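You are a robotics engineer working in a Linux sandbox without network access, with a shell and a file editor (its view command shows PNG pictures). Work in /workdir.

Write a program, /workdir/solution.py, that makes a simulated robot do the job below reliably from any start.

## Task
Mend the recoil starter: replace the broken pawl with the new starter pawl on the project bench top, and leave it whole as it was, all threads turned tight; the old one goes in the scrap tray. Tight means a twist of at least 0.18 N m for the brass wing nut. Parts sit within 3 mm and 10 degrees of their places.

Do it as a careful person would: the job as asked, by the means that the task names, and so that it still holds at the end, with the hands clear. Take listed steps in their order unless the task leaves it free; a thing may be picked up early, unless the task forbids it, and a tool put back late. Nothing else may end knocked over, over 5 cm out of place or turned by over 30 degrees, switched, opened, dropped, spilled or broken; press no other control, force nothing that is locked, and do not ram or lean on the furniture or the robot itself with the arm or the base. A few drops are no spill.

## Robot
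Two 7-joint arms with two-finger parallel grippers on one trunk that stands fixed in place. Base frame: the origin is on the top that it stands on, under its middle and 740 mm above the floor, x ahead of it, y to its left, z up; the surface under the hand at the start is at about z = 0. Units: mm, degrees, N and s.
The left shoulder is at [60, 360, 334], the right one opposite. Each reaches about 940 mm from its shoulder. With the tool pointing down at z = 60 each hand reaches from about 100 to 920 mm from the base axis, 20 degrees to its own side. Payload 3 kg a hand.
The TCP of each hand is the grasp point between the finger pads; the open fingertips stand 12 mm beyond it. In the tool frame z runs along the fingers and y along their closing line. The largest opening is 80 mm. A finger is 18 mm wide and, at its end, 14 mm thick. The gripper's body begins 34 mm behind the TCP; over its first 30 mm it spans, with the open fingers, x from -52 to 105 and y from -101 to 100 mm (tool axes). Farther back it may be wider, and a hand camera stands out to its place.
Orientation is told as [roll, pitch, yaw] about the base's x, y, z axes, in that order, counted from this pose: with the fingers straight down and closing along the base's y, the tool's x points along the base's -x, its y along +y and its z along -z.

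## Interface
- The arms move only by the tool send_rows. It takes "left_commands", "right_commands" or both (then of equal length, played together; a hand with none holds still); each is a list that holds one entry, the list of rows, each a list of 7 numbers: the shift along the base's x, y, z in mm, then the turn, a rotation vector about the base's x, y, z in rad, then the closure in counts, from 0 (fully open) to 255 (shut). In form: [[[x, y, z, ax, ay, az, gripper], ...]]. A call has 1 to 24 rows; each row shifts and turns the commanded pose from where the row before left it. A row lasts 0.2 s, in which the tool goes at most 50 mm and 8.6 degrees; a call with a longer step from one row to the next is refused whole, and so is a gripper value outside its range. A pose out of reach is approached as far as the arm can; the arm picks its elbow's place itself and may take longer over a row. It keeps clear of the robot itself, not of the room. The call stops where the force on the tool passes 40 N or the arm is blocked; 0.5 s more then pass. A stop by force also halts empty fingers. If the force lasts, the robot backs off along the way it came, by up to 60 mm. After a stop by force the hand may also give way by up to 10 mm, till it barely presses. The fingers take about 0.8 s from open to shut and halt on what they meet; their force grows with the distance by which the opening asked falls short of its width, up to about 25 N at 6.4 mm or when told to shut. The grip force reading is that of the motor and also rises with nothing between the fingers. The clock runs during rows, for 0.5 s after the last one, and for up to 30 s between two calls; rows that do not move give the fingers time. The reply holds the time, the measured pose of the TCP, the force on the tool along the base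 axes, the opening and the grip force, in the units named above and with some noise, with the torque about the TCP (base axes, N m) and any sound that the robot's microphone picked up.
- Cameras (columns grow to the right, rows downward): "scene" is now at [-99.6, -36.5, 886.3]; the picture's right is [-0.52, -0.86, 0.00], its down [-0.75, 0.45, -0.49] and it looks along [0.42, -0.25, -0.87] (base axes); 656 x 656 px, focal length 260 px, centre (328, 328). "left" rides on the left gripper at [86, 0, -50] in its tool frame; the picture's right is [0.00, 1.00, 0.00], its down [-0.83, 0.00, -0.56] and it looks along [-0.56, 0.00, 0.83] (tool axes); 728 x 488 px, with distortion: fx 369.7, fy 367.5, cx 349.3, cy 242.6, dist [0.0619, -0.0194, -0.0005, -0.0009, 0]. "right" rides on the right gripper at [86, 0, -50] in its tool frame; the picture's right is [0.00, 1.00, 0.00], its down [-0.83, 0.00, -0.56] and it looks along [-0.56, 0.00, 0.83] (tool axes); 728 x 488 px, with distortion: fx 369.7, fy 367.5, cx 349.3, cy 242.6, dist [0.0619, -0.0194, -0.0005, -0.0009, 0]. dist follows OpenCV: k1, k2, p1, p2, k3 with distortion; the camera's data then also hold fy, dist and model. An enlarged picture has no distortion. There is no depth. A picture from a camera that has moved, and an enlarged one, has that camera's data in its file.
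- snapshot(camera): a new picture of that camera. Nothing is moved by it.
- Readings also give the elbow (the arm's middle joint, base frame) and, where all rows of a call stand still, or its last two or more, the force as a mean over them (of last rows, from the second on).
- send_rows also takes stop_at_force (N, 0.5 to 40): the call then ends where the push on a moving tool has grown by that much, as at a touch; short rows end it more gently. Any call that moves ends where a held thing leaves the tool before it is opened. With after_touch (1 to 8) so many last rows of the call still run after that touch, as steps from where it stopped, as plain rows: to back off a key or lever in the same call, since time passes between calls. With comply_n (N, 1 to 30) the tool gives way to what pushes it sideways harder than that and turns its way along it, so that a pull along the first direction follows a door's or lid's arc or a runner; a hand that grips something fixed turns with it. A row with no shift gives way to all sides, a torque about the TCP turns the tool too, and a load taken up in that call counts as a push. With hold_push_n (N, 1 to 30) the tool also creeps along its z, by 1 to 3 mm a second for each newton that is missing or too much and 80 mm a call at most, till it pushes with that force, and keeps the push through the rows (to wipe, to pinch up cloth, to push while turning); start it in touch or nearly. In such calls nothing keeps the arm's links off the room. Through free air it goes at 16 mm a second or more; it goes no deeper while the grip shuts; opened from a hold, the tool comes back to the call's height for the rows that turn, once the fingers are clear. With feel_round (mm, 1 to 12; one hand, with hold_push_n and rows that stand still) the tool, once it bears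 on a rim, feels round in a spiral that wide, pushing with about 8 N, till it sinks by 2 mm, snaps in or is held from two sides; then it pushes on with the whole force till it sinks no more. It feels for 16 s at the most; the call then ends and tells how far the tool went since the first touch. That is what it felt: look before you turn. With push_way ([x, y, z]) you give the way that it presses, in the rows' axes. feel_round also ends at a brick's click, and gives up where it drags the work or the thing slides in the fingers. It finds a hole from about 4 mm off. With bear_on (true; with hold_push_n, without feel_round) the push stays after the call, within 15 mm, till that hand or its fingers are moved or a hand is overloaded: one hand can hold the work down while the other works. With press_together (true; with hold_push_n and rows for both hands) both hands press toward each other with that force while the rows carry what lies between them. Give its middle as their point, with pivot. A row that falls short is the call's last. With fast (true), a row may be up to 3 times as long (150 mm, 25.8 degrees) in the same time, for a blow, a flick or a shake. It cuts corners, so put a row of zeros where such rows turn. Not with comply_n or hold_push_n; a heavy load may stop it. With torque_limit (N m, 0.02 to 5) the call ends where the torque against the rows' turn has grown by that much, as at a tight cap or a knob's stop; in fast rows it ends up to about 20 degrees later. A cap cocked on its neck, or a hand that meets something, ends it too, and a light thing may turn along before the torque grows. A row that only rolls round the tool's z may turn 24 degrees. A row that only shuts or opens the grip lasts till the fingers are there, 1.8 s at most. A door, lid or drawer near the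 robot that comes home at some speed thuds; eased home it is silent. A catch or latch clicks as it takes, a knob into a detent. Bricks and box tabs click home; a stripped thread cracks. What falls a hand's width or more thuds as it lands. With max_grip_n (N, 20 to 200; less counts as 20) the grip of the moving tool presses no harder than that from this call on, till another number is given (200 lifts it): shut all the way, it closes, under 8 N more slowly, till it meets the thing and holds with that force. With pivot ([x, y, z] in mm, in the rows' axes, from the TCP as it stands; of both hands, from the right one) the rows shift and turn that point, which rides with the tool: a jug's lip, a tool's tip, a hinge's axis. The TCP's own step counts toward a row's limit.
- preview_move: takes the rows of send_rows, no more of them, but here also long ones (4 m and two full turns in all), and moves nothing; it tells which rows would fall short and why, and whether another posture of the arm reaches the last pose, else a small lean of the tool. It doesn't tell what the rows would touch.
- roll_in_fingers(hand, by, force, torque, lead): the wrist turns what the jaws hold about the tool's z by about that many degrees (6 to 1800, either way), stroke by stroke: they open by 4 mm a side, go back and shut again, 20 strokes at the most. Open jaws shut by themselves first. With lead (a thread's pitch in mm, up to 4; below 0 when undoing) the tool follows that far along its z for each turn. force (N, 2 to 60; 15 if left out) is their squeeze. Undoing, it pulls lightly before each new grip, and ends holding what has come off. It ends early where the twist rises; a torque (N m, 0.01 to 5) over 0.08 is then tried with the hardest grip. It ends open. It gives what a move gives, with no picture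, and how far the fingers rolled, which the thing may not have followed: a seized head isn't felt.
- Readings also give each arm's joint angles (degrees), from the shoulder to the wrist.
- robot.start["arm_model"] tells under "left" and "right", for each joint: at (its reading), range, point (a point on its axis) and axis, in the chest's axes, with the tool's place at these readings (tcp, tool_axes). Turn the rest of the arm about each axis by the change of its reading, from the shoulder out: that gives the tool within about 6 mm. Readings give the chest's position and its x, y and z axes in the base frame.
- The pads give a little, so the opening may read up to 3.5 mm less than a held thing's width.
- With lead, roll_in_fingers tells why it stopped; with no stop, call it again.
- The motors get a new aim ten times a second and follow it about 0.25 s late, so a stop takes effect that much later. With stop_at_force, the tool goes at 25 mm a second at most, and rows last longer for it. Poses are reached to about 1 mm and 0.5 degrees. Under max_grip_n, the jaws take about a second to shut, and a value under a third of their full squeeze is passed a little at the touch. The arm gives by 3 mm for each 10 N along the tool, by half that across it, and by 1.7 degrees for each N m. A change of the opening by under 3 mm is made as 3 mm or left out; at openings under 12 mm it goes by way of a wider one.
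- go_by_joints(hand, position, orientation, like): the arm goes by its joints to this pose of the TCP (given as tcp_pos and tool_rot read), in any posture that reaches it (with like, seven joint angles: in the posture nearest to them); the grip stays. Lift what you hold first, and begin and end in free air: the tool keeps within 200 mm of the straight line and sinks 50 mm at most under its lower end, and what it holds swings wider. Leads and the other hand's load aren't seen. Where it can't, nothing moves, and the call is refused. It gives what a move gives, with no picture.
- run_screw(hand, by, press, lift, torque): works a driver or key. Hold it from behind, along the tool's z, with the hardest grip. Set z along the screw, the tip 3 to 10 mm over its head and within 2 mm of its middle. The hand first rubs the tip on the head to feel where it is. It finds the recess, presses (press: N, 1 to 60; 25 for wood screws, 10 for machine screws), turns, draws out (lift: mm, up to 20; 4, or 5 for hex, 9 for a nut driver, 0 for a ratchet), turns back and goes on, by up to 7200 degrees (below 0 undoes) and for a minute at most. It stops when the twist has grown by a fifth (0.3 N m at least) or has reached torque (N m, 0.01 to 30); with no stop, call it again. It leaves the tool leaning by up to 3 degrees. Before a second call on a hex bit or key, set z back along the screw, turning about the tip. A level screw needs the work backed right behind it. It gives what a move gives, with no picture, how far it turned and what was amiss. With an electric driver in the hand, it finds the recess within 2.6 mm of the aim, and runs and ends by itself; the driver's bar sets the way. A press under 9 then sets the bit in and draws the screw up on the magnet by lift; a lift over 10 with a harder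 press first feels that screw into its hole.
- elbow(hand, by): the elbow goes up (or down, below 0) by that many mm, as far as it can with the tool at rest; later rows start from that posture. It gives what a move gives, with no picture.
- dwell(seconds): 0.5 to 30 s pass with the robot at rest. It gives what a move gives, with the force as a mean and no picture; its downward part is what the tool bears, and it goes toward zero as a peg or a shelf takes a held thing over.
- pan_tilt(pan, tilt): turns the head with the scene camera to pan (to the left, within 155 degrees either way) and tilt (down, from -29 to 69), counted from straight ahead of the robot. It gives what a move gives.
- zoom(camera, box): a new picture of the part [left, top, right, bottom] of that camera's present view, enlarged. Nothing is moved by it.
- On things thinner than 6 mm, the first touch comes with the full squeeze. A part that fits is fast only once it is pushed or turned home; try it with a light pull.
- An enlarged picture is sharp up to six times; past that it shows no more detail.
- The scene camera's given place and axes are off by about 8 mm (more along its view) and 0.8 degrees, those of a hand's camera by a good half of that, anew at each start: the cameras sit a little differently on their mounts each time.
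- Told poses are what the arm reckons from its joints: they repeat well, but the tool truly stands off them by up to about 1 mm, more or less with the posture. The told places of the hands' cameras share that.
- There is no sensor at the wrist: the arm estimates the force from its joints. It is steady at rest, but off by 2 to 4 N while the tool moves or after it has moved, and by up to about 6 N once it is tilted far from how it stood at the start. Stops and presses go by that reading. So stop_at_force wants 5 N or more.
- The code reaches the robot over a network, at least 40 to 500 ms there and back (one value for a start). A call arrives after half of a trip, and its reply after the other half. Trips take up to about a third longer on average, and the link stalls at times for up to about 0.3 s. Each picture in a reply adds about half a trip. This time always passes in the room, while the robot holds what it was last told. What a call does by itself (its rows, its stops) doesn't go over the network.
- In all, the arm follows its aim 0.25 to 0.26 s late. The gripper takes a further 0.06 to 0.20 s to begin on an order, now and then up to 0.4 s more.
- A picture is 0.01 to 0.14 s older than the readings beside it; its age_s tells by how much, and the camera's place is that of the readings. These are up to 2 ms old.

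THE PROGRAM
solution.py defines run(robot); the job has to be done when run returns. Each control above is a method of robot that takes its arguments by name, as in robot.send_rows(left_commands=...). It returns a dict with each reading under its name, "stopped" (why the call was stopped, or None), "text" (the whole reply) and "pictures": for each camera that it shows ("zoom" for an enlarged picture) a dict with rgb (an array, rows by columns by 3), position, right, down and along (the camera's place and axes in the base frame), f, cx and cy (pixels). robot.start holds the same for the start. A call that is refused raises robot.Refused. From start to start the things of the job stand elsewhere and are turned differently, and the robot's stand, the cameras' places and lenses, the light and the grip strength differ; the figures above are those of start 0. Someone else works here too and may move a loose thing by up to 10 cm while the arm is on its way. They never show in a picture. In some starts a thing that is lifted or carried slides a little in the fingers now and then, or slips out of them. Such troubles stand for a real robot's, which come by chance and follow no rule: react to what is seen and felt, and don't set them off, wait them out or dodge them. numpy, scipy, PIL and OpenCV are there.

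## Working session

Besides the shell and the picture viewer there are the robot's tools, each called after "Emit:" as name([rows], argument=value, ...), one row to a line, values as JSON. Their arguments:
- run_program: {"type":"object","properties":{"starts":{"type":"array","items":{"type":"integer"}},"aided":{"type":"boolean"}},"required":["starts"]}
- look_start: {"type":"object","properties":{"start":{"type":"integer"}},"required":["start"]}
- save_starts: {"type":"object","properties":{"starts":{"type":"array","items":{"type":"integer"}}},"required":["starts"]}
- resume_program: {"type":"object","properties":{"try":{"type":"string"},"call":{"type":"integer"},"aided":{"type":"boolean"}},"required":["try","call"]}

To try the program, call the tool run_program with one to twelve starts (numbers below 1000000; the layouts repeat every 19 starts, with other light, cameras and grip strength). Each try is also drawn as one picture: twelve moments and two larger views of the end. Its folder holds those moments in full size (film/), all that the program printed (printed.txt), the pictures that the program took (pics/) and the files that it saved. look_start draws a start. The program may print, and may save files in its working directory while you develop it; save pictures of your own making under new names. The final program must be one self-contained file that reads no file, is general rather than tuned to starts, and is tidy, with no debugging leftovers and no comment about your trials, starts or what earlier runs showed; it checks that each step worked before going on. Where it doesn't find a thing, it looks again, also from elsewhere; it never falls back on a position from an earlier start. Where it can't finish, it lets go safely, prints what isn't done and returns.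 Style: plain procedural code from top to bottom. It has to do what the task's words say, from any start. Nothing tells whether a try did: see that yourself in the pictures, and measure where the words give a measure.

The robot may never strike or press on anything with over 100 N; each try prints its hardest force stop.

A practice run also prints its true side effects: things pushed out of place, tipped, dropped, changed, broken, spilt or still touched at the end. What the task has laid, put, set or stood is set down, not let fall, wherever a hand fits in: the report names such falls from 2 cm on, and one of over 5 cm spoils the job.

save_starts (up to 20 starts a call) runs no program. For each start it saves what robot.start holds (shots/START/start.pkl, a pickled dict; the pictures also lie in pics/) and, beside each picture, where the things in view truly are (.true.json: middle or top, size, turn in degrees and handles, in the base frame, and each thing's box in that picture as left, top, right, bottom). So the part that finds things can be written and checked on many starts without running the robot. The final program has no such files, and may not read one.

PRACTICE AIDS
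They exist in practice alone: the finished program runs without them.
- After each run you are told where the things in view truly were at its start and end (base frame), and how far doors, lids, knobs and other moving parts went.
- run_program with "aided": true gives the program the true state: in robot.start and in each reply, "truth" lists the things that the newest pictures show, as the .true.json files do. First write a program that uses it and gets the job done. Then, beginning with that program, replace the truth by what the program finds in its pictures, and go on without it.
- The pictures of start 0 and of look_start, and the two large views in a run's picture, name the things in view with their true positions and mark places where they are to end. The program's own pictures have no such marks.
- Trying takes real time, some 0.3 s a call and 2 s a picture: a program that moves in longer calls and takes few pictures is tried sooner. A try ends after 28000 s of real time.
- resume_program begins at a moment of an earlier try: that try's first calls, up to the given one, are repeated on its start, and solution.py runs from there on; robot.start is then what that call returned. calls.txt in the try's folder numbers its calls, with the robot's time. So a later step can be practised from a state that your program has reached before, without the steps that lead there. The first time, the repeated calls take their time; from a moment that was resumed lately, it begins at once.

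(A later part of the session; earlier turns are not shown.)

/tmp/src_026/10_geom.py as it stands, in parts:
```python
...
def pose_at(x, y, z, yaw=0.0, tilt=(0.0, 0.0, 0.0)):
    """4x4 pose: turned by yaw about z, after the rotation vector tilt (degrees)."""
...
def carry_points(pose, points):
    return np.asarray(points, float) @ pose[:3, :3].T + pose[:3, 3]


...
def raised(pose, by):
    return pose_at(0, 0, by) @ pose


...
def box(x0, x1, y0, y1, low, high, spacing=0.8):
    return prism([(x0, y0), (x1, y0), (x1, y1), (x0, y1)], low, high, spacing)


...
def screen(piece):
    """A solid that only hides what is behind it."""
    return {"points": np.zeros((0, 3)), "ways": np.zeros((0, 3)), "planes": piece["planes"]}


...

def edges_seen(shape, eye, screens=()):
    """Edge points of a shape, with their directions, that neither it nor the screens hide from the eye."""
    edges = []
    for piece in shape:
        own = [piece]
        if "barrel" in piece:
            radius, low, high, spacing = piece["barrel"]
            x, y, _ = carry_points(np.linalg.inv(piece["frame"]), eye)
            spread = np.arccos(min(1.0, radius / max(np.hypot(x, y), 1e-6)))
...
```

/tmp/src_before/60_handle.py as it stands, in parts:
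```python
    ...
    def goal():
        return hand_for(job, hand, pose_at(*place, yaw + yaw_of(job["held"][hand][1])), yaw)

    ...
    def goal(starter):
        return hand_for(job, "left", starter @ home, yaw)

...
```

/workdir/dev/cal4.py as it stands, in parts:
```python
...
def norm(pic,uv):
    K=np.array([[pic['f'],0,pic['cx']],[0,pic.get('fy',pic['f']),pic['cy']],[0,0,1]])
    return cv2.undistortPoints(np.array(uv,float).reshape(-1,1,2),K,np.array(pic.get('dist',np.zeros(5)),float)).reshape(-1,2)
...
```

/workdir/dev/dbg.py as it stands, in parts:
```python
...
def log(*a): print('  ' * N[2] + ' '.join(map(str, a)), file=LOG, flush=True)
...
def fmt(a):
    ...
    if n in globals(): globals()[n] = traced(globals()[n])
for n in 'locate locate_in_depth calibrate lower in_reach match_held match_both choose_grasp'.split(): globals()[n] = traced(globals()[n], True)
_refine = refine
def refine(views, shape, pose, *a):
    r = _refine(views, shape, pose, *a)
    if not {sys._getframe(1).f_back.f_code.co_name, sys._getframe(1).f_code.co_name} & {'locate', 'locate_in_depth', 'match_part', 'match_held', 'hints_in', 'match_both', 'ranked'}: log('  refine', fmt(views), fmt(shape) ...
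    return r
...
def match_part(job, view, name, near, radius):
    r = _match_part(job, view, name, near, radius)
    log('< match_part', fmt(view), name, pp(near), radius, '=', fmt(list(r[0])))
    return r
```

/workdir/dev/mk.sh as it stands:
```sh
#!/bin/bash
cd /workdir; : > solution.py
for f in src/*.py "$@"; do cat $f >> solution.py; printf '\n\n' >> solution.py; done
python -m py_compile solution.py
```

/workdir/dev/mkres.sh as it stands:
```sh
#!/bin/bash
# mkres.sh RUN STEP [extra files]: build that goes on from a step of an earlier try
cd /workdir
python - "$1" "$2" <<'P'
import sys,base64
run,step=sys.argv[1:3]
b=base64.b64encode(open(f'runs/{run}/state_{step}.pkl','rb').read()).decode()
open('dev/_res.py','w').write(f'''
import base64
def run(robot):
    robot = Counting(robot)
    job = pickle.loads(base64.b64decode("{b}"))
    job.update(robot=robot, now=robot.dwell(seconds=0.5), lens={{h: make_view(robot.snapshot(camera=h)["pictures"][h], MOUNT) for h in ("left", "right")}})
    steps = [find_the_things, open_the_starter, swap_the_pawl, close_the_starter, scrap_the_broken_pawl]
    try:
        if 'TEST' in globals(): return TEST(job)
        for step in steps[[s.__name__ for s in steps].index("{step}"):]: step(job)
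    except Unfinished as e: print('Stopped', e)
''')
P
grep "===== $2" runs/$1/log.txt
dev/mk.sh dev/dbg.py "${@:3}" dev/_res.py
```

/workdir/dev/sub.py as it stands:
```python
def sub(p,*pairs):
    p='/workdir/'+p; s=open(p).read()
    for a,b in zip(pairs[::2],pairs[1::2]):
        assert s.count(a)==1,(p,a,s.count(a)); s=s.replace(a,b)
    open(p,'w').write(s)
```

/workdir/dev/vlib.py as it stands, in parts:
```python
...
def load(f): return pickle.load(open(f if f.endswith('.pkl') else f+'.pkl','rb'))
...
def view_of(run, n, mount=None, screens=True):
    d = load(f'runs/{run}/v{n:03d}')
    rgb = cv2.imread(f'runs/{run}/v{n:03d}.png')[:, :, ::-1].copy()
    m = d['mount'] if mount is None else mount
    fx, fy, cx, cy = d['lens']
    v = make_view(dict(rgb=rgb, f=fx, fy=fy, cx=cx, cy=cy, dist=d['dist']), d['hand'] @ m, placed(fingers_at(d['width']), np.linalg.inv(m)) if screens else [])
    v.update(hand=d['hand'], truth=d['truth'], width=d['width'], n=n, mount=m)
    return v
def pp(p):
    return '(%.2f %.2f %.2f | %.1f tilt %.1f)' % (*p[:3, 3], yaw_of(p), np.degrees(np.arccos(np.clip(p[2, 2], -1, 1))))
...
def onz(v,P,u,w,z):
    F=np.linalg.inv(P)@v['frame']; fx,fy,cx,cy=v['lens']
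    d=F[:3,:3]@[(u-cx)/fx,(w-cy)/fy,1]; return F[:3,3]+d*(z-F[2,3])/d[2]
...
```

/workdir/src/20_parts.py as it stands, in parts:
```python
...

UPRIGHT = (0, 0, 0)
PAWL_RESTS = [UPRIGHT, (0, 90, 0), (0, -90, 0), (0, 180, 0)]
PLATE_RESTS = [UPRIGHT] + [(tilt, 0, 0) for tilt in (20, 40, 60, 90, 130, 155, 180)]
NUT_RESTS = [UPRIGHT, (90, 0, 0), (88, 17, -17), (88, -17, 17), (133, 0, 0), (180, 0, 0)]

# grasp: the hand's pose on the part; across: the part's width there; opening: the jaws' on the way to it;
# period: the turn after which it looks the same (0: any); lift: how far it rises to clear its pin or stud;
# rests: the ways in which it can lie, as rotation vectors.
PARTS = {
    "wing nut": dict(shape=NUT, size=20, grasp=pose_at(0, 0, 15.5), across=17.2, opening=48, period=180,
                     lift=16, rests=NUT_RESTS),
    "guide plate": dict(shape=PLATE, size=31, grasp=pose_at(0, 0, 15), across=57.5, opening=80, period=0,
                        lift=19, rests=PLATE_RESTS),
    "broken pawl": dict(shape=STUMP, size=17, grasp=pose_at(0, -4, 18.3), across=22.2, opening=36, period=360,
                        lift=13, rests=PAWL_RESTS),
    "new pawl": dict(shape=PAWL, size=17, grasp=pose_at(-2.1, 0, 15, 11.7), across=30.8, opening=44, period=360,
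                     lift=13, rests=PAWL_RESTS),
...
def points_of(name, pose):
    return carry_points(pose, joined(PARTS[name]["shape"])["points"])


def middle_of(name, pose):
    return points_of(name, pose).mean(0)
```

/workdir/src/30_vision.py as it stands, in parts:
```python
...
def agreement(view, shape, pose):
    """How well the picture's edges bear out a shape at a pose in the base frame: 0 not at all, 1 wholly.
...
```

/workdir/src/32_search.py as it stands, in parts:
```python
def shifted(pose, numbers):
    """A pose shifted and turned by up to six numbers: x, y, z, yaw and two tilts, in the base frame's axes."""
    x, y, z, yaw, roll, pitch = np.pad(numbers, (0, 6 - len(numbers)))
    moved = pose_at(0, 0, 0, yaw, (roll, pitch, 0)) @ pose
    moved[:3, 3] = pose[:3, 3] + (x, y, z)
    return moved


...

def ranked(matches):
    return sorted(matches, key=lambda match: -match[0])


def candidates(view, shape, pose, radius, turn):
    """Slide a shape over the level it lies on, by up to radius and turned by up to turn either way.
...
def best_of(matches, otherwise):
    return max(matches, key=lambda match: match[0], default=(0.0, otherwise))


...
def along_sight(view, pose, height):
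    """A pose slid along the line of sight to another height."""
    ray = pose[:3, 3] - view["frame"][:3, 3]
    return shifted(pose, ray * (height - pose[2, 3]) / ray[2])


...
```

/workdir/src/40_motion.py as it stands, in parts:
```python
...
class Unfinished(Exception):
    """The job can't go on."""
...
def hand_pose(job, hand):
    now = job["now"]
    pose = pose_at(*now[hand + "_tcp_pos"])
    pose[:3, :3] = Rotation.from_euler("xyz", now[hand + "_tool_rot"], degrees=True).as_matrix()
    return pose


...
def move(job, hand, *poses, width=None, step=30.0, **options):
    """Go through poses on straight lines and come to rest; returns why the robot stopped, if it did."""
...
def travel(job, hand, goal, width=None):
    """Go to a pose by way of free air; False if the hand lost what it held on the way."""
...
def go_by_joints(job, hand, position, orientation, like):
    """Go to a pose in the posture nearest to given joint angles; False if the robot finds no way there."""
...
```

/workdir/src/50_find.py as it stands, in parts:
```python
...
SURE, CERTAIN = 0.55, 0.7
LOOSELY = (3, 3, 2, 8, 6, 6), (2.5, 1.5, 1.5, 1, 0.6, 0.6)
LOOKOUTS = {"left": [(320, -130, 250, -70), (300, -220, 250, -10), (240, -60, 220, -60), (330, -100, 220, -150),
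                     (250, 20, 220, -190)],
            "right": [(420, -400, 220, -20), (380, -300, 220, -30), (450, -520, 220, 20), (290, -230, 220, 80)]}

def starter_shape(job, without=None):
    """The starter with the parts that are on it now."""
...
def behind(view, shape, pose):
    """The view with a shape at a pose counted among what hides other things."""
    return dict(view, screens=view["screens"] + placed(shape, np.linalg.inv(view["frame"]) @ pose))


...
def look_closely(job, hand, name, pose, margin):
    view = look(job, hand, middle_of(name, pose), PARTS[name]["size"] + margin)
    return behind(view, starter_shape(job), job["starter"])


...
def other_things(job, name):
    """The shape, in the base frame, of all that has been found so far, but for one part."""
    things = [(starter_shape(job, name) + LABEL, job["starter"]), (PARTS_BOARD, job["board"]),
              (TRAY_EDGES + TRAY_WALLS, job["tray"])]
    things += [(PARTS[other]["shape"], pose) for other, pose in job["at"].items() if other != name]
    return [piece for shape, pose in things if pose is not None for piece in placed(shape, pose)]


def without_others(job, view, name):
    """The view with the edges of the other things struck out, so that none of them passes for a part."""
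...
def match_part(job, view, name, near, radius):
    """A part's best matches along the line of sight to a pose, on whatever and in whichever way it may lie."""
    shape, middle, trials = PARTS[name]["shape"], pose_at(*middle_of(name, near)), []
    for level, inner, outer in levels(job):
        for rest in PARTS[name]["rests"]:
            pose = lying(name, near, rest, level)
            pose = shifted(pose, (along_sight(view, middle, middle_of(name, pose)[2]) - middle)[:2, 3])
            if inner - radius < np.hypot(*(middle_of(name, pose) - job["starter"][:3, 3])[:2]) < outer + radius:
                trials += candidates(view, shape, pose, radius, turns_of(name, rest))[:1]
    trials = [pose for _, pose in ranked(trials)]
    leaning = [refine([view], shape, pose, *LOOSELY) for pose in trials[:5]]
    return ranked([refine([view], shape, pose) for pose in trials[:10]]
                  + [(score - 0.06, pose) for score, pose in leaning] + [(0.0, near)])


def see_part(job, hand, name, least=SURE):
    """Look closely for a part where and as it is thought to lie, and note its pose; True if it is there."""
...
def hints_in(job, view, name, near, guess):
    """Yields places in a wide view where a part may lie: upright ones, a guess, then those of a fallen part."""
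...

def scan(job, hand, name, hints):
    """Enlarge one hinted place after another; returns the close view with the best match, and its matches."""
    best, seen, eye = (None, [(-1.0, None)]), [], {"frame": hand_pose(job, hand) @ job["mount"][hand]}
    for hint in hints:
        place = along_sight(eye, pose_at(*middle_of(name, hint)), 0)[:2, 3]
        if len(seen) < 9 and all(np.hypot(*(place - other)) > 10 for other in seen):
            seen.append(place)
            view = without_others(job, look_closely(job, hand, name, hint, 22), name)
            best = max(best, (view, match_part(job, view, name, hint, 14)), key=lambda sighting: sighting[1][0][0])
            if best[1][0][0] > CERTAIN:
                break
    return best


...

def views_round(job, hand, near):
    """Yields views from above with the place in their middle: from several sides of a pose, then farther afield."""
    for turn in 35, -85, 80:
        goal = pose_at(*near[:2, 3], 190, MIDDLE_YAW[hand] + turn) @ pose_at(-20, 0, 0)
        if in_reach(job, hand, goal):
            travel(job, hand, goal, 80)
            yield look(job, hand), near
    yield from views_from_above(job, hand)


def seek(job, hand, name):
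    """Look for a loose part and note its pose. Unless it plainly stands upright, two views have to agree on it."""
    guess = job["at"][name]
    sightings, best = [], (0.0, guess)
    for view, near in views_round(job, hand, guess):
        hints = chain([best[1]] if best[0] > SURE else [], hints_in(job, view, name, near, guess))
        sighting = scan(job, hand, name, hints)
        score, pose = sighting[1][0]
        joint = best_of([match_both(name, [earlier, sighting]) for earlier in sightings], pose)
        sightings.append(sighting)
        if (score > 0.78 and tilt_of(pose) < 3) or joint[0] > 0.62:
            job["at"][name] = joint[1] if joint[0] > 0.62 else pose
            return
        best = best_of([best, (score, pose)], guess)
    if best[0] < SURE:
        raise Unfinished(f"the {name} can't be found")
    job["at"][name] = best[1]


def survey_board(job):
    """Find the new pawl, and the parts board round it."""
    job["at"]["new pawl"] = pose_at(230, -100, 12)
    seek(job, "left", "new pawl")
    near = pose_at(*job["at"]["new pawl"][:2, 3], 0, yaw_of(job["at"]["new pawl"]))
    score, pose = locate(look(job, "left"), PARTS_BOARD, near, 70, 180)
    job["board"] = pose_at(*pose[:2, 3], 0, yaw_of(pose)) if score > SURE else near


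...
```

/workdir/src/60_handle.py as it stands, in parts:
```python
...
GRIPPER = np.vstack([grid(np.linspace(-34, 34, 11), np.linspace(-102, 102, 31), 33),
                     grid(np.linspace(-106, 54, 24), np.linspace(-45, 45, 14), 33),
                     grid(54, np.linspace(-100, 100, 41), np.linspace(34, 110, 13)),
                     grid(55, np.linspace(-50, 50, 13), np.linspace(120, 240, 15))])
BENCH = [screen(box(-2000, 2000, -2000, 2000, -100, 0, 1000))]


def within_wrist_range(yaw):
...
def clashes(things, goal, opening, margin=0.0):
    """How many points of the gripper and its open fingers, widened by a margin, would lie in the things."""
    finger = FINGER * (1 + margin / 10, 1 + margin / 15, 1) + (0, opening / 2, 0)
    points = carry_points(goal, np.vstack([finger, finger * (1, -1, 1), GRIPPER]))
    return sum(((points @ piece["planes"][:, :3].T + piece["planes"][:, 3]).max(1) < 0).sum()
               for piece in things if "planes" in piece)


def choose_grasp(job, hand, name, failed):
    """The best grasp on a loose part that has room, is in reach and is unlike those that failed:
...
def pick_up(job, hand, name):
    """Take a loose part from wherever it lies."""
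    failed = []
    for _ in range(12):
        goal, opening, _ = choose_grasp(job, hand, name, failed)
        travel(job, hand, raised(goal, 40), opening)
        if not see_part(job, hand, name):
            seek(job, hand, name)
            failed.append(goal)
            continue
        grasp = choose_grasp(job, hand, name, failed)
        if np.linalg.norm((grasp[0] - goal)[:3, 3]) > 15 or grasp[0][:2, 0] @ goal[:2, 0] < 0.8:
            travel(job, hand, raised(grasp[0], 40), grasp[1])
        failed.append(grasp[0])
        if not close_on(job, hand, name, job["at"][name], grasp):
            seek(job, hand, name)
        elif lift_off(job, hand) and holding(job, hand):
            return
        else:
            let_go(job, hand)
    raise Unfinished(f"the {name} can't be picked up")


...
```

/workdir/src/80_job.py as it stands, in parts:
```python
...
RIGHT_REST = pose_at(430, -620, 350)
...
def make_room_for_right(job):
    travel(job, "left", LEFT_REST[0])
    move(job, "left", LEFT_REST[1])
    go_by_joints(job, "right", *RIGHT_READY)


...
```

View /workdir/pics/m1.png

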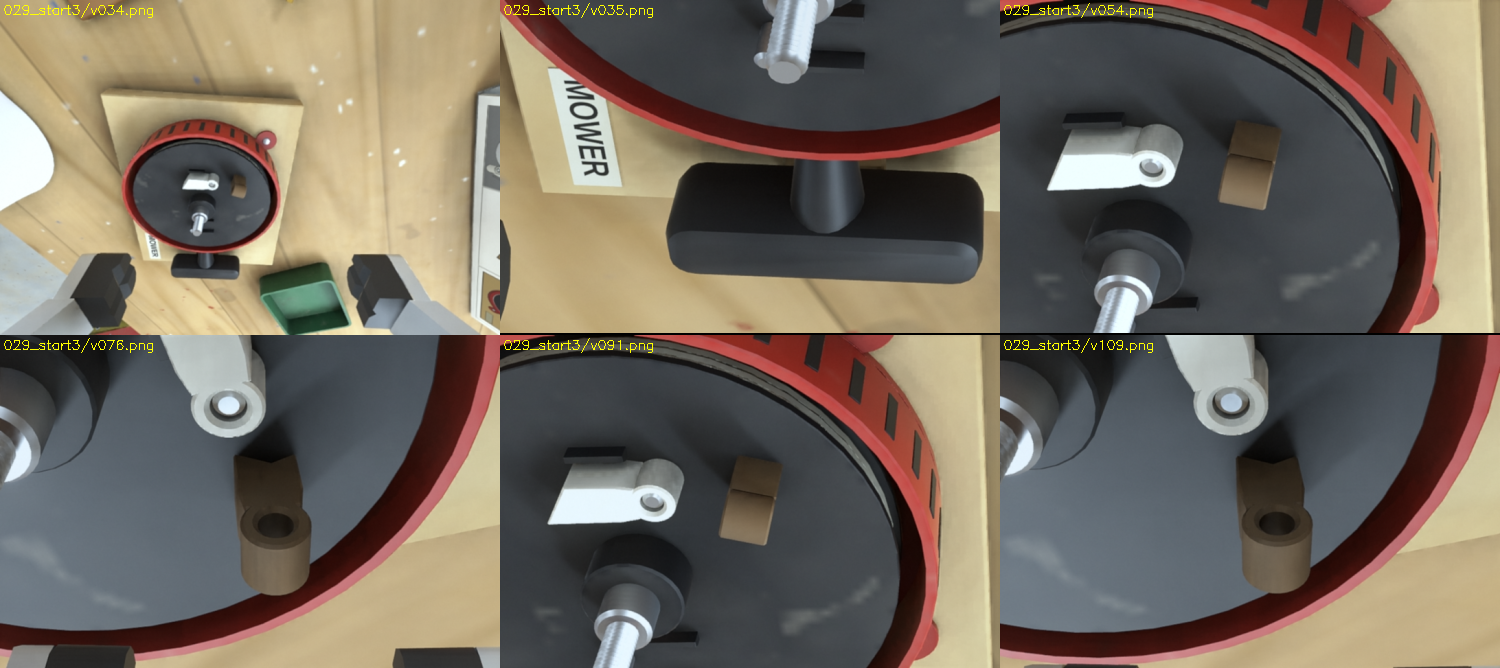

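```bash
cd /workdir && cat dev/vlib.py && python - <<'E'
exec(open('dev/sub.py').read())
s=open('src/50_find.py').read()
a=s.index('def scan('); b=s.index('def views_round(')
s=s[:a]+'''def close_looks(job, hand, name, hints):
    """Enlarge one hinted place after another; yields sightings: a close view with the part's matches in it."""
    seen, eye = [], {"frame": hand_pose(job, hand) @ job["mount"][hand]}
    for hint in hints:
        place = along_sight(eye, pose_at(*middle_of(name, hint)), 0)[:2, 3]
        if len(seen) < 11 and all(np.hypot(*(place - other)) > 10 for other in seen):
            seen.append(place)
            view = without_others(job, look_closely(job, hand, name, hint, 22), name)
            yield view, match_part(job, view, name, hint, 14)


def meeting_point(name, sightings):
    """Where the lines of sight to the best matches of two sightings meet, or None if they don't."""
    eyes = np.array([view["frame"][:3, 3] for view, _ in sightings])
    rays = [middle_of(name, matches[0][1]) for _, matches in sightings] - eyes
    ends = eyes + rays * np.linalg.lstsq(np.c_[rays[0], -rays[1]], eyes[1] - eyes[0], rcond=None)[0][:, None]
    if np.linalg.norm(ends[0] - ends[1]) < 16 and -20 < ends[:, 2].mean() < 120:
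        return ends.mean(0)
    return None


def match_both(job, name, sightings):
    """A part's best match in two sightings from different sides: as it was matched in either, or leaning any way.
    A match that reaches into another thing doesn't count."""
    shape, views, things = PARTS[name]["shape"], [view for view, _ in sightings], other_things(job, name) + BENCH

    def joint_matches(view, other, matches):
        for _, pose in ranked(matches)[:4]:
            slid = [along_sight(view, pose, pose[2, 3] + rise) for rise in np.arange(-21, 22, 1.5)]
            score, pose = climb(views, shape, max(slid, key=lambda trial: agreement(other, shape, trial)))
            if within(things, points_of(name, pose), 3).mean() < 0.1:
                yield score, pose

    found = [*joint_matches(*views, sightings[0][1]), *joint_matches(*views[::-1], sightings[1][1])]
    if best_of(found, None)[0] < 0.75:
        turned = [pose_at(0, 0, 0, 0, way) for way in ANY_WAY]
        turned = [shifted(pose, meeting_point(name, sightings) - middle_of(name, pose)) for pose in turned]
        for view, other in views, views[::-1]:
            found += joint_matches(view, other, [best_of(candidates(view, shape, pose, 12, 180), pose)
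                                                 for pose in turned])
    return best_of(found, None)


'''+s[b:]
a=s.index('def seek('); b=s.index('def survey_board(')
s=s[:a]+'''def seek(job, hand, name):
    """Look for a loose part till views from two sides agree on it, and note its pose.
    One view won't do: the leaflet has drawings of the parts."""
    guess, earlier, best = job["at"][name], [], (0.0, None)
    for view, near in views_round(job, hand, guess):
        earlier.sort(key=lambda sighting: -sighting[1][0][0])
        leads, fresh = [matches[0][1] for _, matches in earlier[:3] if matches[0][0] > 0.45], []
        for sighting in close_looks(job, hand, name, chain(leads, hints_in(job, view, name, near, guess))):
            fresh.append(sighting)
            pairs = [(other, sighting) for other in earlier if max(other[1][0][0], sighting[1][0][0]) > 0.45
                     and meeting_point(name, (other, sighting)) is not None]
            best = best_of([best, *(match_both(job, name, pair) for pair in pairs[:1])], None)
            if (best if earlier else sighting[1][0])[0] > CERTAIN:
                break
        if best[0] > 0.62:
            break
        earlier += fresh
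    if best[0] < 0.45:
        raise Unfinished(f"the {name} can't be found")
    job["at"][name] = best[1]


'''+s[b:]
open('src/50_find.py','w').write(s)
sub('src/50_find.py','''LOOSELY = (3, 3, 2, 8, 6, 6), (2.5, 1.5, 1.5, 1, 0.6, 0.6)
''','',
'leaning = [refine([view], shape, pose, *LOOSELY) for pose in trials[:5]]','leaning = [climb([view], shape, pose) for pose in trials[:5]]')
sub('src/32_search.py','def shifted(','''LOOSELY = (3, 3, 2, 8, 6, 6), (2.5, 1.5, 1.5, 1, 0.6, 0.6)


def shifted(''','def ranked(','''def climb(views, shape, pose):
    """Like refine, for a part that may lean: it goes on for as long as the fit gets better."""
    best = refine(views, shape, pose, *LOOSELY)
    for _ in range(4):
        further = refine(views, shape, best[1], *LOOSELY)
        if further[0] < best[0] + 0.01:
            break
        best = further
    return best


def ranked(''')
sub('src/10_geom.py','def edges_seen(','''def within(shape, points, depth=0.0):
    """Which points lie in one of a shape's solids, by more than a depth."""
    return np.any([(points @ piece["planes"][:, :3].T + piece["planes"][:, 3]).max(1) < -depth
                   for piece in shape if "planes" in piece], 0)


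def edges_seen(''')
sub('src/60_handle.py','''BENCH = [screen(box(-2000, 2000, -2000, 2000, -100, 0, 1000))]
''','','''    points = carry_points(goal, np.vstack([finger, finger * (1, -1, 1), GRIPPER]))
    return sum(((points @ piece["planes"][:, :3].T + piece["planes"][:, 3]).max(1) < 0).sum()
               for piece in things if "planes" in piece)
''','''    return within(things, carry_points(goal, np.vstack([finger, finger * (1, -1, 1), GRIPPER]))).sum()
''',
'''        if not see_part(job, hand, name):
            seek(job, hand, name)
            failed.append(goal)
            continue
        grasp = choose_grasp(job, hand, name, failed)
        if np.linalg.norm((grasp[0] - goal)[:3, 3]) > 15 or grasp[0][:2, 0] @ goal[:2, 0] < 0.8:
''','''        if not see_part(job, hand, name):
            before = middle_of(name, job["at"][name])
            seek(job, hand, name)
            if np.linalg.norm(middle_of(name, job["at"][name]) - before) > 4:
                continue
        grasp, over = choose_grasp(job, hand, name, failed), raised(hand_pose(job, hand), -40)
        if np.linalg.norm((grasp[0] - over)[:3, 3]) > 15 or grasp[0][:3, 0] @ over[:3, 0] < 0.8:
''')
sub('src/20_parts.py','''
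UPRIGHT = (0, 0, 0)''','''BENCH = [screen(box(-2000, 2000, -2000, 2000, -100, 0, 1000))]

UPRIGHT = (0, 0, 0)''','''(133, 0, 0), (180, 0, 0)]
''','''(133, 0, 0), (180, 0, 0)]
ANY_WAY = [(tilt * np.cos(a), tilt * np.sin(a), 0) for tilt in (30, 60, 90, 120, 150)
           for a in np.radians(range(0, 360, 45))]
''','''                        lift=13, rests=PAWL_RESTS),
    "new pawl"''','''                        lift=13, rests=PAWL_RESTS + [(-90, 0, 0)]),
    "new pawl"''')
sub('dev/dbg.py'," match_held match_both choose_grasp"," match_held choose_grasp","'match_both', 'ranked'}","'match_both', 'ranked', 'climb'}")
open('dev/dbg.py','a').write('''
_match_both = match_both
def match_both(job, name, sightings):
    r = _match_both(job, name, sightings)
    log('< match_both', [fmt(v) for v, _ in sightings], name, '=', fmt(list(r)))
    return r
''')
E
dev/mk.sh; cat dev/q11.py | head -20
```

```text
import glob, pickle, os
src=''.join(open(f).read()+'\n\n' for f in sorted(glob.glob('/workdir/src/*.py')))
exec(compile(src,'solution','exec'))
np.set_printoptions(precision=2,suppress=True,linewidth=200)
def load(f): return pickle.load(open(f if f.endswith('.pkl') else f+'.pkl','rb'))
def told(pic):
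    F=np.eye(4); F[:3,:3]=np.stack([pic['right'],pic['down'],pic['along']],1); F[:3,3]=pic['position']; return F
def draw(view, shape, pose, im=None, col=(0,255,0), k=1):
    im = view['rgb'].copy() if im is None else im
    _,px,_,_=outline_in(view,shape,np.linalg.inv(view['frame'])@pose)
    for u,v in px: cv2.circle(im,(int(round(u*16)),int(round(v*16))),12,col,-1,cv2.LINE_AA,4)
    return im
def save(name, ims, cols=2, w=None):
    ims=list(ims)
    if w: ims=[cv2.resize(i,(w,int(i.shape[0]*w/i.shape[1])),interpolation=cv2.INTER_AREA) for i in ims]
    H=max(i.shape[0] for i in ims); W=max(i.shape[1] for i in ims)
    ims=[np.pad(i,((0,H-i.shape[0]),(0,W-i.shape[1]),(0,0))) for i in ims]
    while len(ims)%cols: ims.append(ims[0]*0)
    cv2.imwrite(name,np.vstack([np.hstack(ims[i:i+cols]) for i in range(0,len(ims),cols)])[:,:,::-1])
def view_of(run, n, mount=None, screens=True):
    d = load(f'runs/{run}/v{n:03d}')
    rgb = cv2.imread(f'runs/{run}/v{n:03d}.png')[:, :, ::-1].copy()
    m = d['mount'] if mount is None else mount
    fx, fy, cx, cy = d['lens']
    v = make_view(dict(rgb=rgb, f=fx, fy=fy, cx=cx, cy=cy, dist=d['dist']), d['hand'] @ m, placed(fingers_at(d['width']), np.linalg.inv(m)) if screens else [])
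    v.update(hand=d['hand'], truth=d['truth'], width=d['width'], n=n, mount=m)
    return v
def pp(p):
    return '(%.2f %.2f %.2f | %.1f tilt %.1f)' % (*p[:3, 3], yaw_of(p), np.degrees(np.arccos(np.clip(p[2, 2], -1, 1))))
def fit_ring(V, P, R, z, scr=(), reach=(1.0,.6,.4,.3), xy=False):
    sh=[ring(R,0,max(.4,R/25))]
    def terms(y):
        o=[]
        for v,p in zip(V,P):
            C=np.linalg.inv(v['frame'])@p
            o.append((dict(v,screens=v['screens']+placed(scr,C)),sh,C@pose_at(y[2],y[3],y[1])@np.diag([y[0]/R,y[0]/R,1,1])))
        return o
    return fit_edges(terms,[R,z,0,0],[1,1]+[1 if xy else 1e-3]*2,reach)
def tri(obs):
    A=np.zeros((3,3)); b=np.zeros(3); rays=[]
    for v,P,(u,w) in obs:
        F=np.linalg.inv(P)@v['frame']; fx,fy,cx,cy=v['lens']
        d=F[:3,:3]@[(u-cx)/fx,(w-cy)/fy,1]; d/=np.linalg.norm(d); M=np.eye(3)-np.outer(d,d); A+=M; b+=M@F[:3,3]; rays.append((M,F[:3,3]))
    x=np.linalg.solve(A,b); return x,max(np.linalg.norm(M@(x-o)) for M,o in rays)
def onz(v,P,u,w,z):
    F=np.linalg.inv(P)@v['frame']; fx,fy,cx,cy=v['lens']
    d=F[:3,:3]@[(u-cx)/fx,(w-cy)/fy,1]; return F[:3,3]+d*(z-F[2,3])/d[2]
def fit_box(V, P, b, scr=(), reach=(3,2,1.5,1,.6), spread=3, top_only=False):
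    b=np.array(b,float); sh=[box(*b,2)]
    if top_only: sh=[line([(b[0],b[2],b[5]),(b[1],b[2],b[5]),(b[1],b[3],b[5]),(b[0],b[3],b[5])],2,True)]
    def A(y):
        M=np.eye(4)
        for i in range(3):
            s=(y[2*i+1]-y[2*i])/(b[2*i+1]-b[2*i]); M[i,i]=s; M[i,3]=y[2*i]-s*b[2*i]
        return M
    def terms(y):
        o=[]
        for v,p in zip(V,P):
            C=np.linalg.inv(v['frame'])@p
            o.append((dict(v,screens=v['screens']+placed(scr,C)),sh,C@A(y)))
        return o
    return fit_edges(terms,b,[spread]*6,reach)
def old_view(run,name,mount):
    p=load(f'runs/{run}/{name}'); H=pose_at(*p['tcp']); H[:3,:3]=Rotation.from_euler('xyz',p['rot'],degrees=True).as_matrix()
    v=make_view(p,H@mount,placed(fingers_at(p['width']),np.linalg.inv(mount))); v.update(hand=H,truth=p['truth'],width=p['width']); return v
exec(open('/workdir/dev/vlib.py').read())
ims=[]
for run,n in ('024_start3',2),('024_start12',4),('024_start33',5),('026_start17',3):
    j=load(f'runs/{run}/v009'); m=j['mount']; st=j['job']['starter']; v=view_of(run,n,m)
    k=0.55; xs,ys=np.meshgrid(np.arange(-110,165,k),-np.arange(-100,100,k))
    px=to_pixels(v,carry_points(np.linalg.inv(v['frame'])@st,np.c_[xs.ravel(),ys.ravel(),np.full(xs.size,20)])).reshape(*xs.shape,2)
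    im=sample(v['rgb'],px)
    for q in range(-100,161,10):
        c=int((q+110)/k); cv2.line(im,(c,364),(c,352 if q%50 else 340),(0,0,255))
    for q in range(-90,91,10):
        c=int((100-q)/k); cv2.line(im,(500,c),(488 if q%50 else 476,c),(0,0,255))
    ims.append(im)
ims+= [cv2.resize(view_of('026_start4',n)['rgb'],(500,335)) for n in (133,136)]
save('/tmp/m.png',ims,3)
```

```bash
cd /workdir && cat > dev/q12.py <<'E'
exec(open('/workdir/dev/vlib.py').read())
import re,time
def job_of(run,n):
    j=load(f'runs/{run}/state_open_the_starter'); j.update(load(f'runs/{run}/v{n:03d}')['job']); return j
def sight(run,n,name):
    l=next(l for l in open(f'runs/{run}/log.txt') if f'match_part v{n} ' in l)
    x,y,z,yaw,t=map(float,re.search(r'\((\S+) (\S+) (\S+)\|(\S+) t(\S+)\)',l).groups())
    j=job_of(run,n); v=view_of(run,n)
    # hint: the middle of the picture at the hint's height
    p=onz(v,np.eye(4),v['rgb'].shape[1]/2,v['rgb'].shape[0]/2,z+5)
    hint=pose_at(*p); hint=shifted(hint,p-middle_of(name,hint))
    v=without_others(j,behind(v,starter_shape(j),j['starter']),name)
    t0=time.time(); m=match_part(j,v,name,hint,14); print(' v',n,'%.2f'%m[0][0],pp(m[0][1]),'%.1fs'%(time.time()-t0))
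    return v,m
def both(run,name,*ns):
    S={n:sight(run,n,name) for n in sorted({n for p in ns for n in p})}
    for a,b in ns:
        t0=time.time(); P=meeting_point(name,(S[a],S[b]))
        if P is None: print(a,b,'no meeting'); continue
        s,p=match_both(job_of(run,a),name,(S[a],S[b])); print(a,b,P,'%.2f'%s,p is not None and (pp(p),middle_of(name,p)),'%.1fs'%(time.time()-t0))
if __name__=='__main__':
    both('029_start1','wing nut',(57,65),(57,78),(65,78),(82,84),(81,78))
    both('029_start3','broken pawl',(35,47),(38,53),(54,91),(47,71),(126,131))
E
python dev/q12.py; grep "match_part" runs/029_start3/log.txt | sed -n 1,32p | grep -E "\((30|31)[0-9.]* -2[56]" | cut -c1-150
```

```text
 v 57 0.57 (303.00 -112.47 18.67 | -61.2 tilt 172.3) 2.6s
 v 65 0.45 (297.19 -110.16 17.66 | -52.9 tilt 157.6) 2.8s
 v 78 0.64 (302.50 -114.13 11.68 | -61.3 tilt 11.2) 2.7s
 v 81 0.32 (299.71 -112.47 28.60 | -18.4 tilt 89.2) 2.8s
 v 82 0.77 (564.94 -67.76 12.05 | -72.3 tilt 6.4) 2.0s
 v 84 0.24 (552.97 -71.45 12.04 | 41.3 tilt 0.0) 2.2s
57 65 [ 302.52 -113.47   14.63] 0.72 ('(302.39 -111.53 25.95 | -60.0 tilt 148.4)', array([ 304.42, -115.43,   18.83])) 14.9s
57 78 [ 301.72 -108.22   38.85] 0.71 ('(301.93 -109.95 32.39 | 120.1 tilt 149.2)', array([ 303.92, -113.75,   25.21])) 15.0s
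65 78 [ 302.29 -113.94   14.8 ] 0.76 ('(302.11 -111.36 25.49 | -60.0 tilt 148.0)', array([ 303.88, -115.42,   18.4 ])) 2.1s
82 84 [554.14 -70.83  23.88] 0.47 ('(572.34 -65.10 5.88 | -74.4 tilt 7.8)', array([571.31, -64.63,  14.17])) 14.8s
81 78 [ 302.78 -114.88    9.84] 0.74 ('(301.79 -111.71 25.39 | -60.1 tilt 149.0)', array([ 303.81, -115.51,   18.22])) 14.6s
 v 35 0.61 (315.45 -376.72 54.49 | -159.9 tilt 90.0) 1.7s
 v 38 0.66 (326.34 -373.77 54.47 | -159.4 tilt 90.0) 1.7s
 v 47 0.66 (323.18 -376.37 54.48 | -152.2 tilt 90.0) 1.7s
 v 53 0.59 (318.73 -375.74 54.50 | -159.4 tilt 90.0) 1.7s
 v 54 0.79 (301.77 -255.46 56.54 | -83.8 tilt 90.0) 0.7s
 v 71 0.42 (323.60 -375.13 54.48 | -161.9 tilt 90.0) 1.5s
 v 91 0.78 (301.35 -255.60 56.50 | -83.5 tilt 90.0) 0.7s
 v 126 0.79 (313.48 -260.94 55.06 | 93.6 tilt 90.4) 0.7s
 v 131 0.72 (300.80 -255.63 56.40 | -80.9 tilt 90.0) 0.8s
35 47 [ 325.16 -389.94   41.33] 0.42 ('(308.16 -350.46 72.82 | 30.2 tilt 93.7)', array([ 312.59, -345.62,   72.3 ])) 8.6s
38 53 [ 324.84 -389.71   41.16] 0.49 ('(326.24 -375.60 52.83 | -87.0 tilt 88.5)', array([ 319.66, -375.56,   52.91])) 8.5s
54 91 [ 311.45 -305.28    0.23] 0.79 ('(312.84 -258.49 58.22 | 95.2 tilt 90.1)', array([ 306.74, -256.12,   58.94])) 1.1s
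47 71 [ 324.19 -388.27   42.74] 0.42 ('(323.55 -374.57 55.01 | 69.3 tilt 92.9)', array([ 328.14, -369.9 ,   54.42])) 8.9s
126 131 [ 307.28 -256.54   58.  ] 0.71 ('(302.02 -258.51 53.98 | -83.0 tilt 90.3)', array([ 307.8 , -257.47,   56.95])) 9.1s
          < match_part v36 broken pawl (308.5 -258.7 54.7|-157.9 t2.7) 14 = [0.49 (315.7 -259.6 54.5|-157.0 t90.0)]
          < match_part v42 broken pawl (303.2 -255.8 54.4|93.4 t3.9) 14 = [0.48 (308.2 -261.3 54.3|55.6 t94.5)]
          < match_part v48 broken pawl (298.3 -250.9 54.9|-114.6 t3.6) 14 = [0.38 (300.2 -253.1 49.0|-116.2 t0.0)]
          < match_part v49 broken pawl (316.8 -265.0 5.6|-119.2 t3.8) 14 = [0.32 (301.9 -252.2 49.0|-109.3 t0.0)]
          < match_part v54 broken pawl (307.7 -258.1 54.8|-171.3 t4.1) 14 = [0.77 (313.5 -261.8 54.5|93.7 t90.3)]
          < match_part v56 broken pawl (313.5 -261.8 54.5|93.7 t90.3) 14 = [0.38 (297.5 -249.8 73.0|67.7 t180.0)]
          < match_part v63 broken pawl (313.5 -261.8 54.5|93.7 t90.3) 14 = [0.48 (315.5 -258.9 54.5|21.3 t90.0)]
          < match_part v64 broken pawl (315.5 -251.8 5.8|-151.7 t3.8) 14 = [0.44 (301.5 -202.3 54.5|-151.4 t90.0)]
          < match_part v69 broken pawl (313.5 -261.8 54.5|93.7 t90.3) 14 = [0.40 (301.7 -264.3 60.0|99.2 t180.0)]
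```

```bash
cd /workdir && python - <<'E'
exec(open('dev/sub.py').read())
sub('src/50_find.py','''    """Where the lines of sight to the best matches of two sightings meet, or None if they don't."""''','''    """Where the lines of sight to the best matches of two sightings cross, or None if they don't."""''',
'''    ends = eyes + rays * np.linalg.lstsq(np.c_[rays[0], -rays[1]], eyes[1] - eyes[0], rcond=None)[0][:, None]
    if np.linalg.norm(ends[0] - ends[1]) < 16 and -20 < ends[:, 2].mean() < 120:
''','''    rays /= np.linalg.norm(rays, axis=1, keepdims=True)
    ends = eyes + rays * np.linalg.lstsq(np.c_[rays[0], -rays[1]], eyes[1] - eyes[0], rcond=None)[0][:, None]
    if rays[0] @ rays[1] < 0.975 and np.linalg.norm(ends[0] - ends[1]) < 16 and -20 < ends[:, 2].mean() < 120:
''','    if best[0] < 0.45:\n        raise','    if best[0] < SURE:\n        raise')
E
cat > dev/t_r.py <<'E'
def J(job, tag):
    r = job['now']; print(tag, pp(hand_pose(job, 'right')), np.round(r['right_joint angles']).astype(int), np.round(r['right_elbow']).astype(int), r['stopped'] or '')
def TEST(job):
    print([j['range'] for j in pickle.loads(base64.b64decode(ARM))['right']['joints']] if 'ARM' in globals() else '')
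    make_room_for_right(job); J(job, 'ready')
    def tour():
        for p in pose_at(290, -200, 200, 50), pose_at(252, 20, 90, 95), pose_at(252, 20, 40, 95), pose_at(252, 20, 40, 0), pose_at(190, 0, 40, 90), pose_at(280, 60, 40, 60), pose_at(290, -200, 130, 40), pose_at(490, -450, 130, 0):
            move(job, 'right', p); J(job, '  ')
    tour()
    for pos, like in ([330, -150, 300], [-10, 35, 60, 125, -40, 80, 20]), ([300, -80, 260], [10, 40, 45, 120, -30, 80, 20]):
        travel(job, 'right', RIGHT_REST); J(job, 'rest')
        print(go_by_joints(job, 'right', pos, [0, 0, 45], like)); J(job, 'joints')
        tour()
E
dev/mkres.sh 029_start9 scrap_the_broken_pawl dev/t_r.py; python - <<'E'
import pickle,glob
s=pickle.load(open(glob.glob('/workdir/shots/*/start.pkl')[0],'rb'))
a=s['arm_model']['right']; print(type(a), list(a) if isinstance(a,dict) else '')
print([j['range'] for j in a['joints']])
E
```

```text
===== scrap_the_broken_pawl after call 557
<class 'dict'> ['at', 'range', 'point', 'axis', 'slides', 'tcp', 'tool_axes']Traceback (most recent call last):
  File "<stdin>", line 4, in <module>
KeyError: 'joints'
```

```bash
cd /workdir && python - <<'E'
import pickle,glob
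s=pickle.load(open(glob.glob('/workdir/shots/*/start.pkl')[0],'rb'))
print(s['arm_model']['right']['range'])
E
```

```text
[[-164.0, 164.0], [-99.0, 99.0], [-164.0, 164.0], [6.0, 174.0], [-164.0, 164.0], [-33.0, 179.0], [-209.0, 119.0]]
```

Emit:
resume_program(try="029_start9", call=557, aided=true)

```text
start 9: the program ran to its end; ended at 1157 s after 34 calls; force stops 0; side effects: none; picture: runs/030_start9/film.png
truly, at the start (base frame, mm): recoil starter middle [319.0, -314.0, 44.0], turned -52.0 degrees; starter pawl middle [286.0, -273.0, 55.0], turned 128.0 degrees; guide plate middle [305.0, -297.0, 68.0], turned -52.0 degrees; starter pawl middle [214.0, -134.0, 18.0], turned -38.0 degrees; brass wing nut middle [305.0, -297.0, 83.0], turned -52.0 degrees; broken pawl middle [321.0, -324.0, 55.0], turned -52.0 degrees; scrap tray inside top [501.0, -452.0, 4.0], turned -54.0 degrees; leaflet middle [602.0, -121.0, 133.0], turned -52.0 degrees; scrap tray middle [501.0, -452.0, 15.0], turned -54.0 degrees; parts board middle [210.0, -138.0, 6.0], turned -38.0 degrees
truly, at the end (base frame, mm): recoil starter middle [323.0, -306.0, 44.0], turned -54.0 degrees; starter pawl middle [292.0, -263.0, 55.0], turned 126.0 degrees; guide plate middle [310.0, -289.0, 68.0], turned 55.0 degrees; brass wing nut middle [310.0, -289.0, 83.0], turned 136.0 degrees; broken pawl middle [250.0, 21.0, 6.0], turned -85.0 degrees; scrap tray inside top [501.0, -452.0, 4.0], turned -54.0 degrees; scrap tray middle [501.0, -452.0, 15.0], turned -54.0 degrees; leaflet middle [602.0, -121.0, 133.0], turned -52.0 degrees; parts board middle [209.0, -138.0, 6.0], turned -38.0 degrees

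ready (430.0 -619.9 349.5|0.1 t0.2) [-34 -17  -1 135   0  62 -35] [  47 -353  660] 
   (289.1 -200.8 200.9|49.6 t0.1) [  1 -47  44 173  40  52 -42] [-131 -307  594] 
   (251.8 19.8 90.7|95.1 t0.1) [-59 -17 128 150  34  24 -56] [  43 -207  622] 
   (252.8 19.3 40.1|95.0 t0.1) [-71 -26 143 146  50  20 -68] [  42 -158  590] 
   (250.9 21.0 39.8|0.0 t0.3) [-54 -35 128 144  65  29  18] [ -18 -143  565] 
   (190.3 -0.3 39.8|90.1 t0.4) [-61 -22 142 153  54  16 -59] [  16 -179  603] 
   (280.0 60.1 40.3|59.9 t0.4) [-67 -34 136 136  54  29 -36] [  23 -130  562] 
   (289.3 -200.5 129.6|40.3 t0.5) [-10 -33  63 174  56  35 -42] [ -64 -263  620] 
   (489.6 -449.9 130.2|0.1 t0.4) [-78  10  63 148 -19  29   2] [ 151 -434  639] 
rest (429.8 -619.1 350.2|-0.1 t0.3) [-82 -24  42 134  18  65 -49] [ 104 -278  647] 
True
joints (329.6 -149.9 300.0|45.3 t0.3) [-73  72 122 152 -54  88  38] [ 211 -613  475] 
   (289.6 -199.8 200.3|49.7 t0.2) [-94  64 117 170 -59  68  27] [ 113 -632  508] 
   (252.3 19.7 89.2|94.8 t0.3) [-19  43  73 145 -68  45  14] [ 306 -362  549] 
   (252.1 20.2 40.4|95.3 t0.3) [-11  47  62 143 -78  42  20] [ 326 -339  522] 
   (252.5 20.0 40.0|0.0 t0.3) [ -5  39  56 143 -71  33 112] [ 299 -311  551] 
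   (189.7 -0.2 39.8|89.8 t0.3) [ -9  43  63 150 -81  38  35] [ 311 -324  540] 
   (280.4 59.7 40.1|60.0 t0.1) [ -4  48  59 134 -71  42  49] [ 327 -310  516] 
   (289.8 -200.6 130.1|39.8 t0.1) [-10 -32  61 174  53  35 -40] [ -59 -267  624] 
   (489.9 -450.1 130.2|0.1 t0.2) [-75   9  61 149 -17  28   0] [ 152 -428  640] 
rest (430.2 -619.2 350.5|0.1 t0.1) [-80 -23  41 134  17  65 -49] [ 101 -284  649] 
True
joints (300.1 -79.8 259.7|45.0 t0.1) [ 49 -26   1 157   0  49   4] [  17 -408  654] 
   (290.5 -200.6 200.6|50.0 t0.1) [ 64 -44 -38 174 -34  49   8] [  28 -536  607] 
   (251.5 20.3 89.6|95.0 t0.1) [104  12 -37 151  21  21 -47] [  75 -219  628] 
   (251.4 20.0 39.6|95.0 t0.1) [ 94  22 -24 148  35  15 -58] [  79 -171  600] 
   (251.9 20.4 39.7|0.0 t0.1) [114  28 -41 145  55  22  24] [  27 -154  585] 
   (189.6 -0.2 40.5|89.8 t0.1) [103  18 -24 155  40  11 -49] [  54 -188  612] 
   (280.8 59.9 39.7|59.9 t0.1) [101  29 -32 138  42  23 -28] [  63 -143  578] 
   (289.7 -200.2 129.6|40.5 t0.3) [ 80 -32 -62 174 -55  35  30] [ 108 -506  622] 
   (489.6 -449.9 129.8|-0.4 t0.1) [  85  -27 -103  146  -47   38   21] [ 126 -527  607]
```

```bash
cd /workdir && cat > dev/t_r.py <<'E'
def run(robot):
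    def shot(n): cv2.imwrite(n + '.png', robot.zoom(camera='right', box=[230, 220, 470, 400])['pictures']['zoom']['rgb'][:, :, ::-1])
    r = robot.send_rows(right_commands=[[[0.0] * 6 + [255.0]]]); print(r['text'][:1500])
    print([(t['name'], t['centre'], t['yaw'], t['tilt']) for t in r['truth'] if 'pawl' in t['name']])
    shot('a')
E
dev/mk.sh dev/t_r.py; sed -n '567,568p' runs/029_start9/calls.txt
```

```text
567 1091.6 s send_rows
568 1092.5 s send_rows
```

Emit:
resume_program(try="029_start9", call=567, aided=true)

```text
start 9: the program ran to its end; ended at 1093 s after 2 calls; force stops 1, the hardest at 69 N; side effects: none; picture: runs/031_start9/film.png
truly, at the start (base frame, mm): recoil starter middle [319.0, -314.0, 44.0], turned -52.0 degrees; starter pawl middle [286.0, -273.0, 55.0], turned 128.0 degrees; guide plate middle [305.0, -297.0, 68.0], turned -52.0 degrees; starter pawl middle [214.0, -134.0, 18.0], turned -38.0 degrees; brass wing nut middle [305.0, -297.0, 83.0], turned -52.0 degrees; broken pawl middle [321.0, -324.0, 55.0], turned -52.0 degrees; scrap tray inside top [501.0, -452.0, 4.0], turned -54.0 degrees; leaflet middle [602.0, -121.0, 133.0], turned -52.0 degrees; scrap tray middle [501.0, -452.0, 15.0], turned -54.0 degrees; parts board middle [210.0, -138.0, 6.0], turned -38.0 degrees
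truly, at the end (base frame, mm): recoil starter middle [323.0, -306.0, 44.0], turned -54.0 degrees; starter pawl middle [292.0, -263.0, 55.0], turned 126.0 degrees; guide plate middle [310.0, -289.0, 68.0], turned 55.0 degrees; brass wing nut middle [310.0, -289.0, 83.0], turned 136.0 degrees; broken pawl middle [262.0, 18.0, 5.0], turned -111.0 degrees; scrap tray inside top [501.0, -452.0, 4.0], turned -54.0 degrees; parts board middle [209.0, -138.0, 6.0], turned -38.0 degrees; leaflet middle [602.0, -121.0, 133.0], turned -52.0 degrees; blue painting t-shirt middle [-181.0, 71.0, 44.0], its own corners (two of the hem, then the upper outer ends) [[-253.0, 132.0, 3.0], [-160.0, 77.0, 2.0], [-329.0, 37.0, 12.0], [-187.0, 162.0, 1.0]], the middle of its top edge [-125.0, -29.0, 4.0], 12% lying open
clock: 1092.5
left_tcp_pos: [229.7, 179.4, 500.8]
left_tool_rot: [-0.1, 0.0, -45.0]
left_contact_force: [1.6, 0.1, -1.0]
left_mean force: [0.24, 0.68, -0.15]
left_torque: [-0.15, 0.19, 0.03]
left_width: 48.0
left_grasp_force: 0.0
left_joint angles: [50.5, -55.2, -2.1, 138.6, -1.6, 96.6, 4.1]
left_elbow: [-72.9, 526.0, 582.0]
right_tcp_pos: [252.1, 20.2, 23.2]
right_tool_rot: [-0.2, -0.1, 95.1]
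right_contact_force: [-1.3, 0.8, -0.7]
right_mean force: [-5.26, -1.85, 13.11]
right_torque: [-0.13, -0.23, -0.18]
right_width: 0.0
right_grasp_force: 32.1
right_joint angles: [-71.1, -29.5, 144.7, 144.1, 57.1, 19.6, -73.2]
right_elbow: [36.0, -142.0, 576.0]
right joints allow a turn about the tool's z of: [180.0, -150.0]
chest position: [-0.2, -0.1, 334.1]
chest axes: [[1.0, 0.0, 0.0], [0.0, 1.0, -0.0001], [0.0, 0.0001, 1.0]]
head pan, tilt: [-32.8, 59.3]
stops so far: 1, the hardest at 69 N
stopped in row 1 (right hand): the force on the tool passed its limit at 69 N (the readings are from after the stop); the commanded pose is now the measured one
[('starter pawl', [292.0, -263.0, 55.0], 126.0, 0), ('broken pawl', [262.0, 18.0, 5.0], -111.0, 0)]
```

```bash
cd /workdir && cat > dev/t_r.py <<'E'
def run(robot):
    def shot(n): cv2.imwrite(n + '.png', robot.zoom(camera='right', box=[250, 240, 450, 374])['pictures']['zoom']['rgb'][:, :, ::-1])
    shot('a0')
    for i, w in enumerate((28, 24, 20, 0)):
        r = robot.send_rows(right_commands=[[[0.0] * 6 + [255 * (1 - w / 80)]] * 2])
        print(w, r['right_tcp_pos'], r['right_width'], r['right_contact_force'], r['right_joint angles'], r['stopped'], [(t['centre'], t['yaw'], t['tilt']) for t in r['truth'] if 'broken' in t['name']])
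        shot('a%d' % (i + 1))
E
dev/mk.sh dev/t_r.py
```

```text
(no output)
```

Emit:
resume_program(try="029_start9", call=567, aided=true)

```text
start 9: the program ran to its end; ended at 1097 s after 9 calls; force stops 0; side effects: starter broken is still touched; picture: runs/032_start9/film.png
truly, at the start (base frame, mm): recoil starter middle [319.0, -314.0, 44.0], turned -52.0 degrees; starter pawl middle [286.0, -273.0, 55.0], turned 128.0 degrees; guide plate middle [305.0, -297.0, 68.0], turned -52.0 degrees; starter pawl middle [214.0, -134.0, 18.0], turned -38.0 degrees; brass wing nut middle [305.0, -297.0, 83.0], turned -52.0 degrees; broken pawl middle [321.0, -324.0, 55.0], turned -52.0 degrees; scrap tray inside top [501.0, -452.0, 4.0], turned -54.0 degrees; leaflet middle [602.0, -121.0, 133.0], turned -52.0 degrees; scrap tray middle [501.0, -452.0, 15.0], turned -54.0 degrees; parts board middle [210.0, -138.0, 6.0], turned -38.0 degrees
truly, at the end (base frame, mm): recoil starter middle [323.0, -306.0, 44.0], turned -54.0 degrees; guide plate middle [310.0, -289.0, 68.0], turned 55.0 degrees; brass wing nut middle [310.0, -289.0, 83.0], turned 136.0 degrees; broken pawl middle [251.0, 19.0, 6.0], turned -90.0 degrees; parts board middle [209.0, -138.0, 6.0], turned -38.0 degrees; leaflet middle [602.0, -121.0, 133.0], turned -52.0 degrees; blue painting t-shirt middle [-181.0, 71.0, 44.0], its own corners (two of the hem, then the upper outer ends) [[-253.0, 132.0, 3.0], [-160.0, 77.0, 2.0], [-329.0, 37.0, 12.0], [-187.0, 162.0, 1.0]], the middle of its top edge [-125.0, -29.0, 4.0], 12% lying open
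28 [251.3, 19.6, 18.1] 28.0 [-1.3, 1.4, 0.4] [-72.1, -30.2, 146.1, 143.7, 58.6, 19.1, -74.4] None [([250.0, 21.0, 6.0], -85.0, 0)]
24 [251.3, 19.6, 18.1] 24.0 [-1.4, 1.6, 0.6] [-72.1, -30.2, 146.1, 143.7, 58.6, 19.1, -74.5] None [([251.0, 21.0, 6.0], -85.0, 0)]
20 [251.3, 19.6, 18.0] 21.6 [-1.3, 1.5, 0.4] [-72.1, -30.2, 146.1, 143.7, 58.6, 19.1, -74.5] None [([251.0, 20.0, 6.0], -90.0, 0)]
0 [251.3, 19.6, 18.0] 21.2 [-1.5, 1.3, 0.4] [-72.1, -30.2, 146.1, 143.7, 58.6, 19.1, -74.5] None [([251.0, 19.0, 6.0], -90.0, 0)]
```

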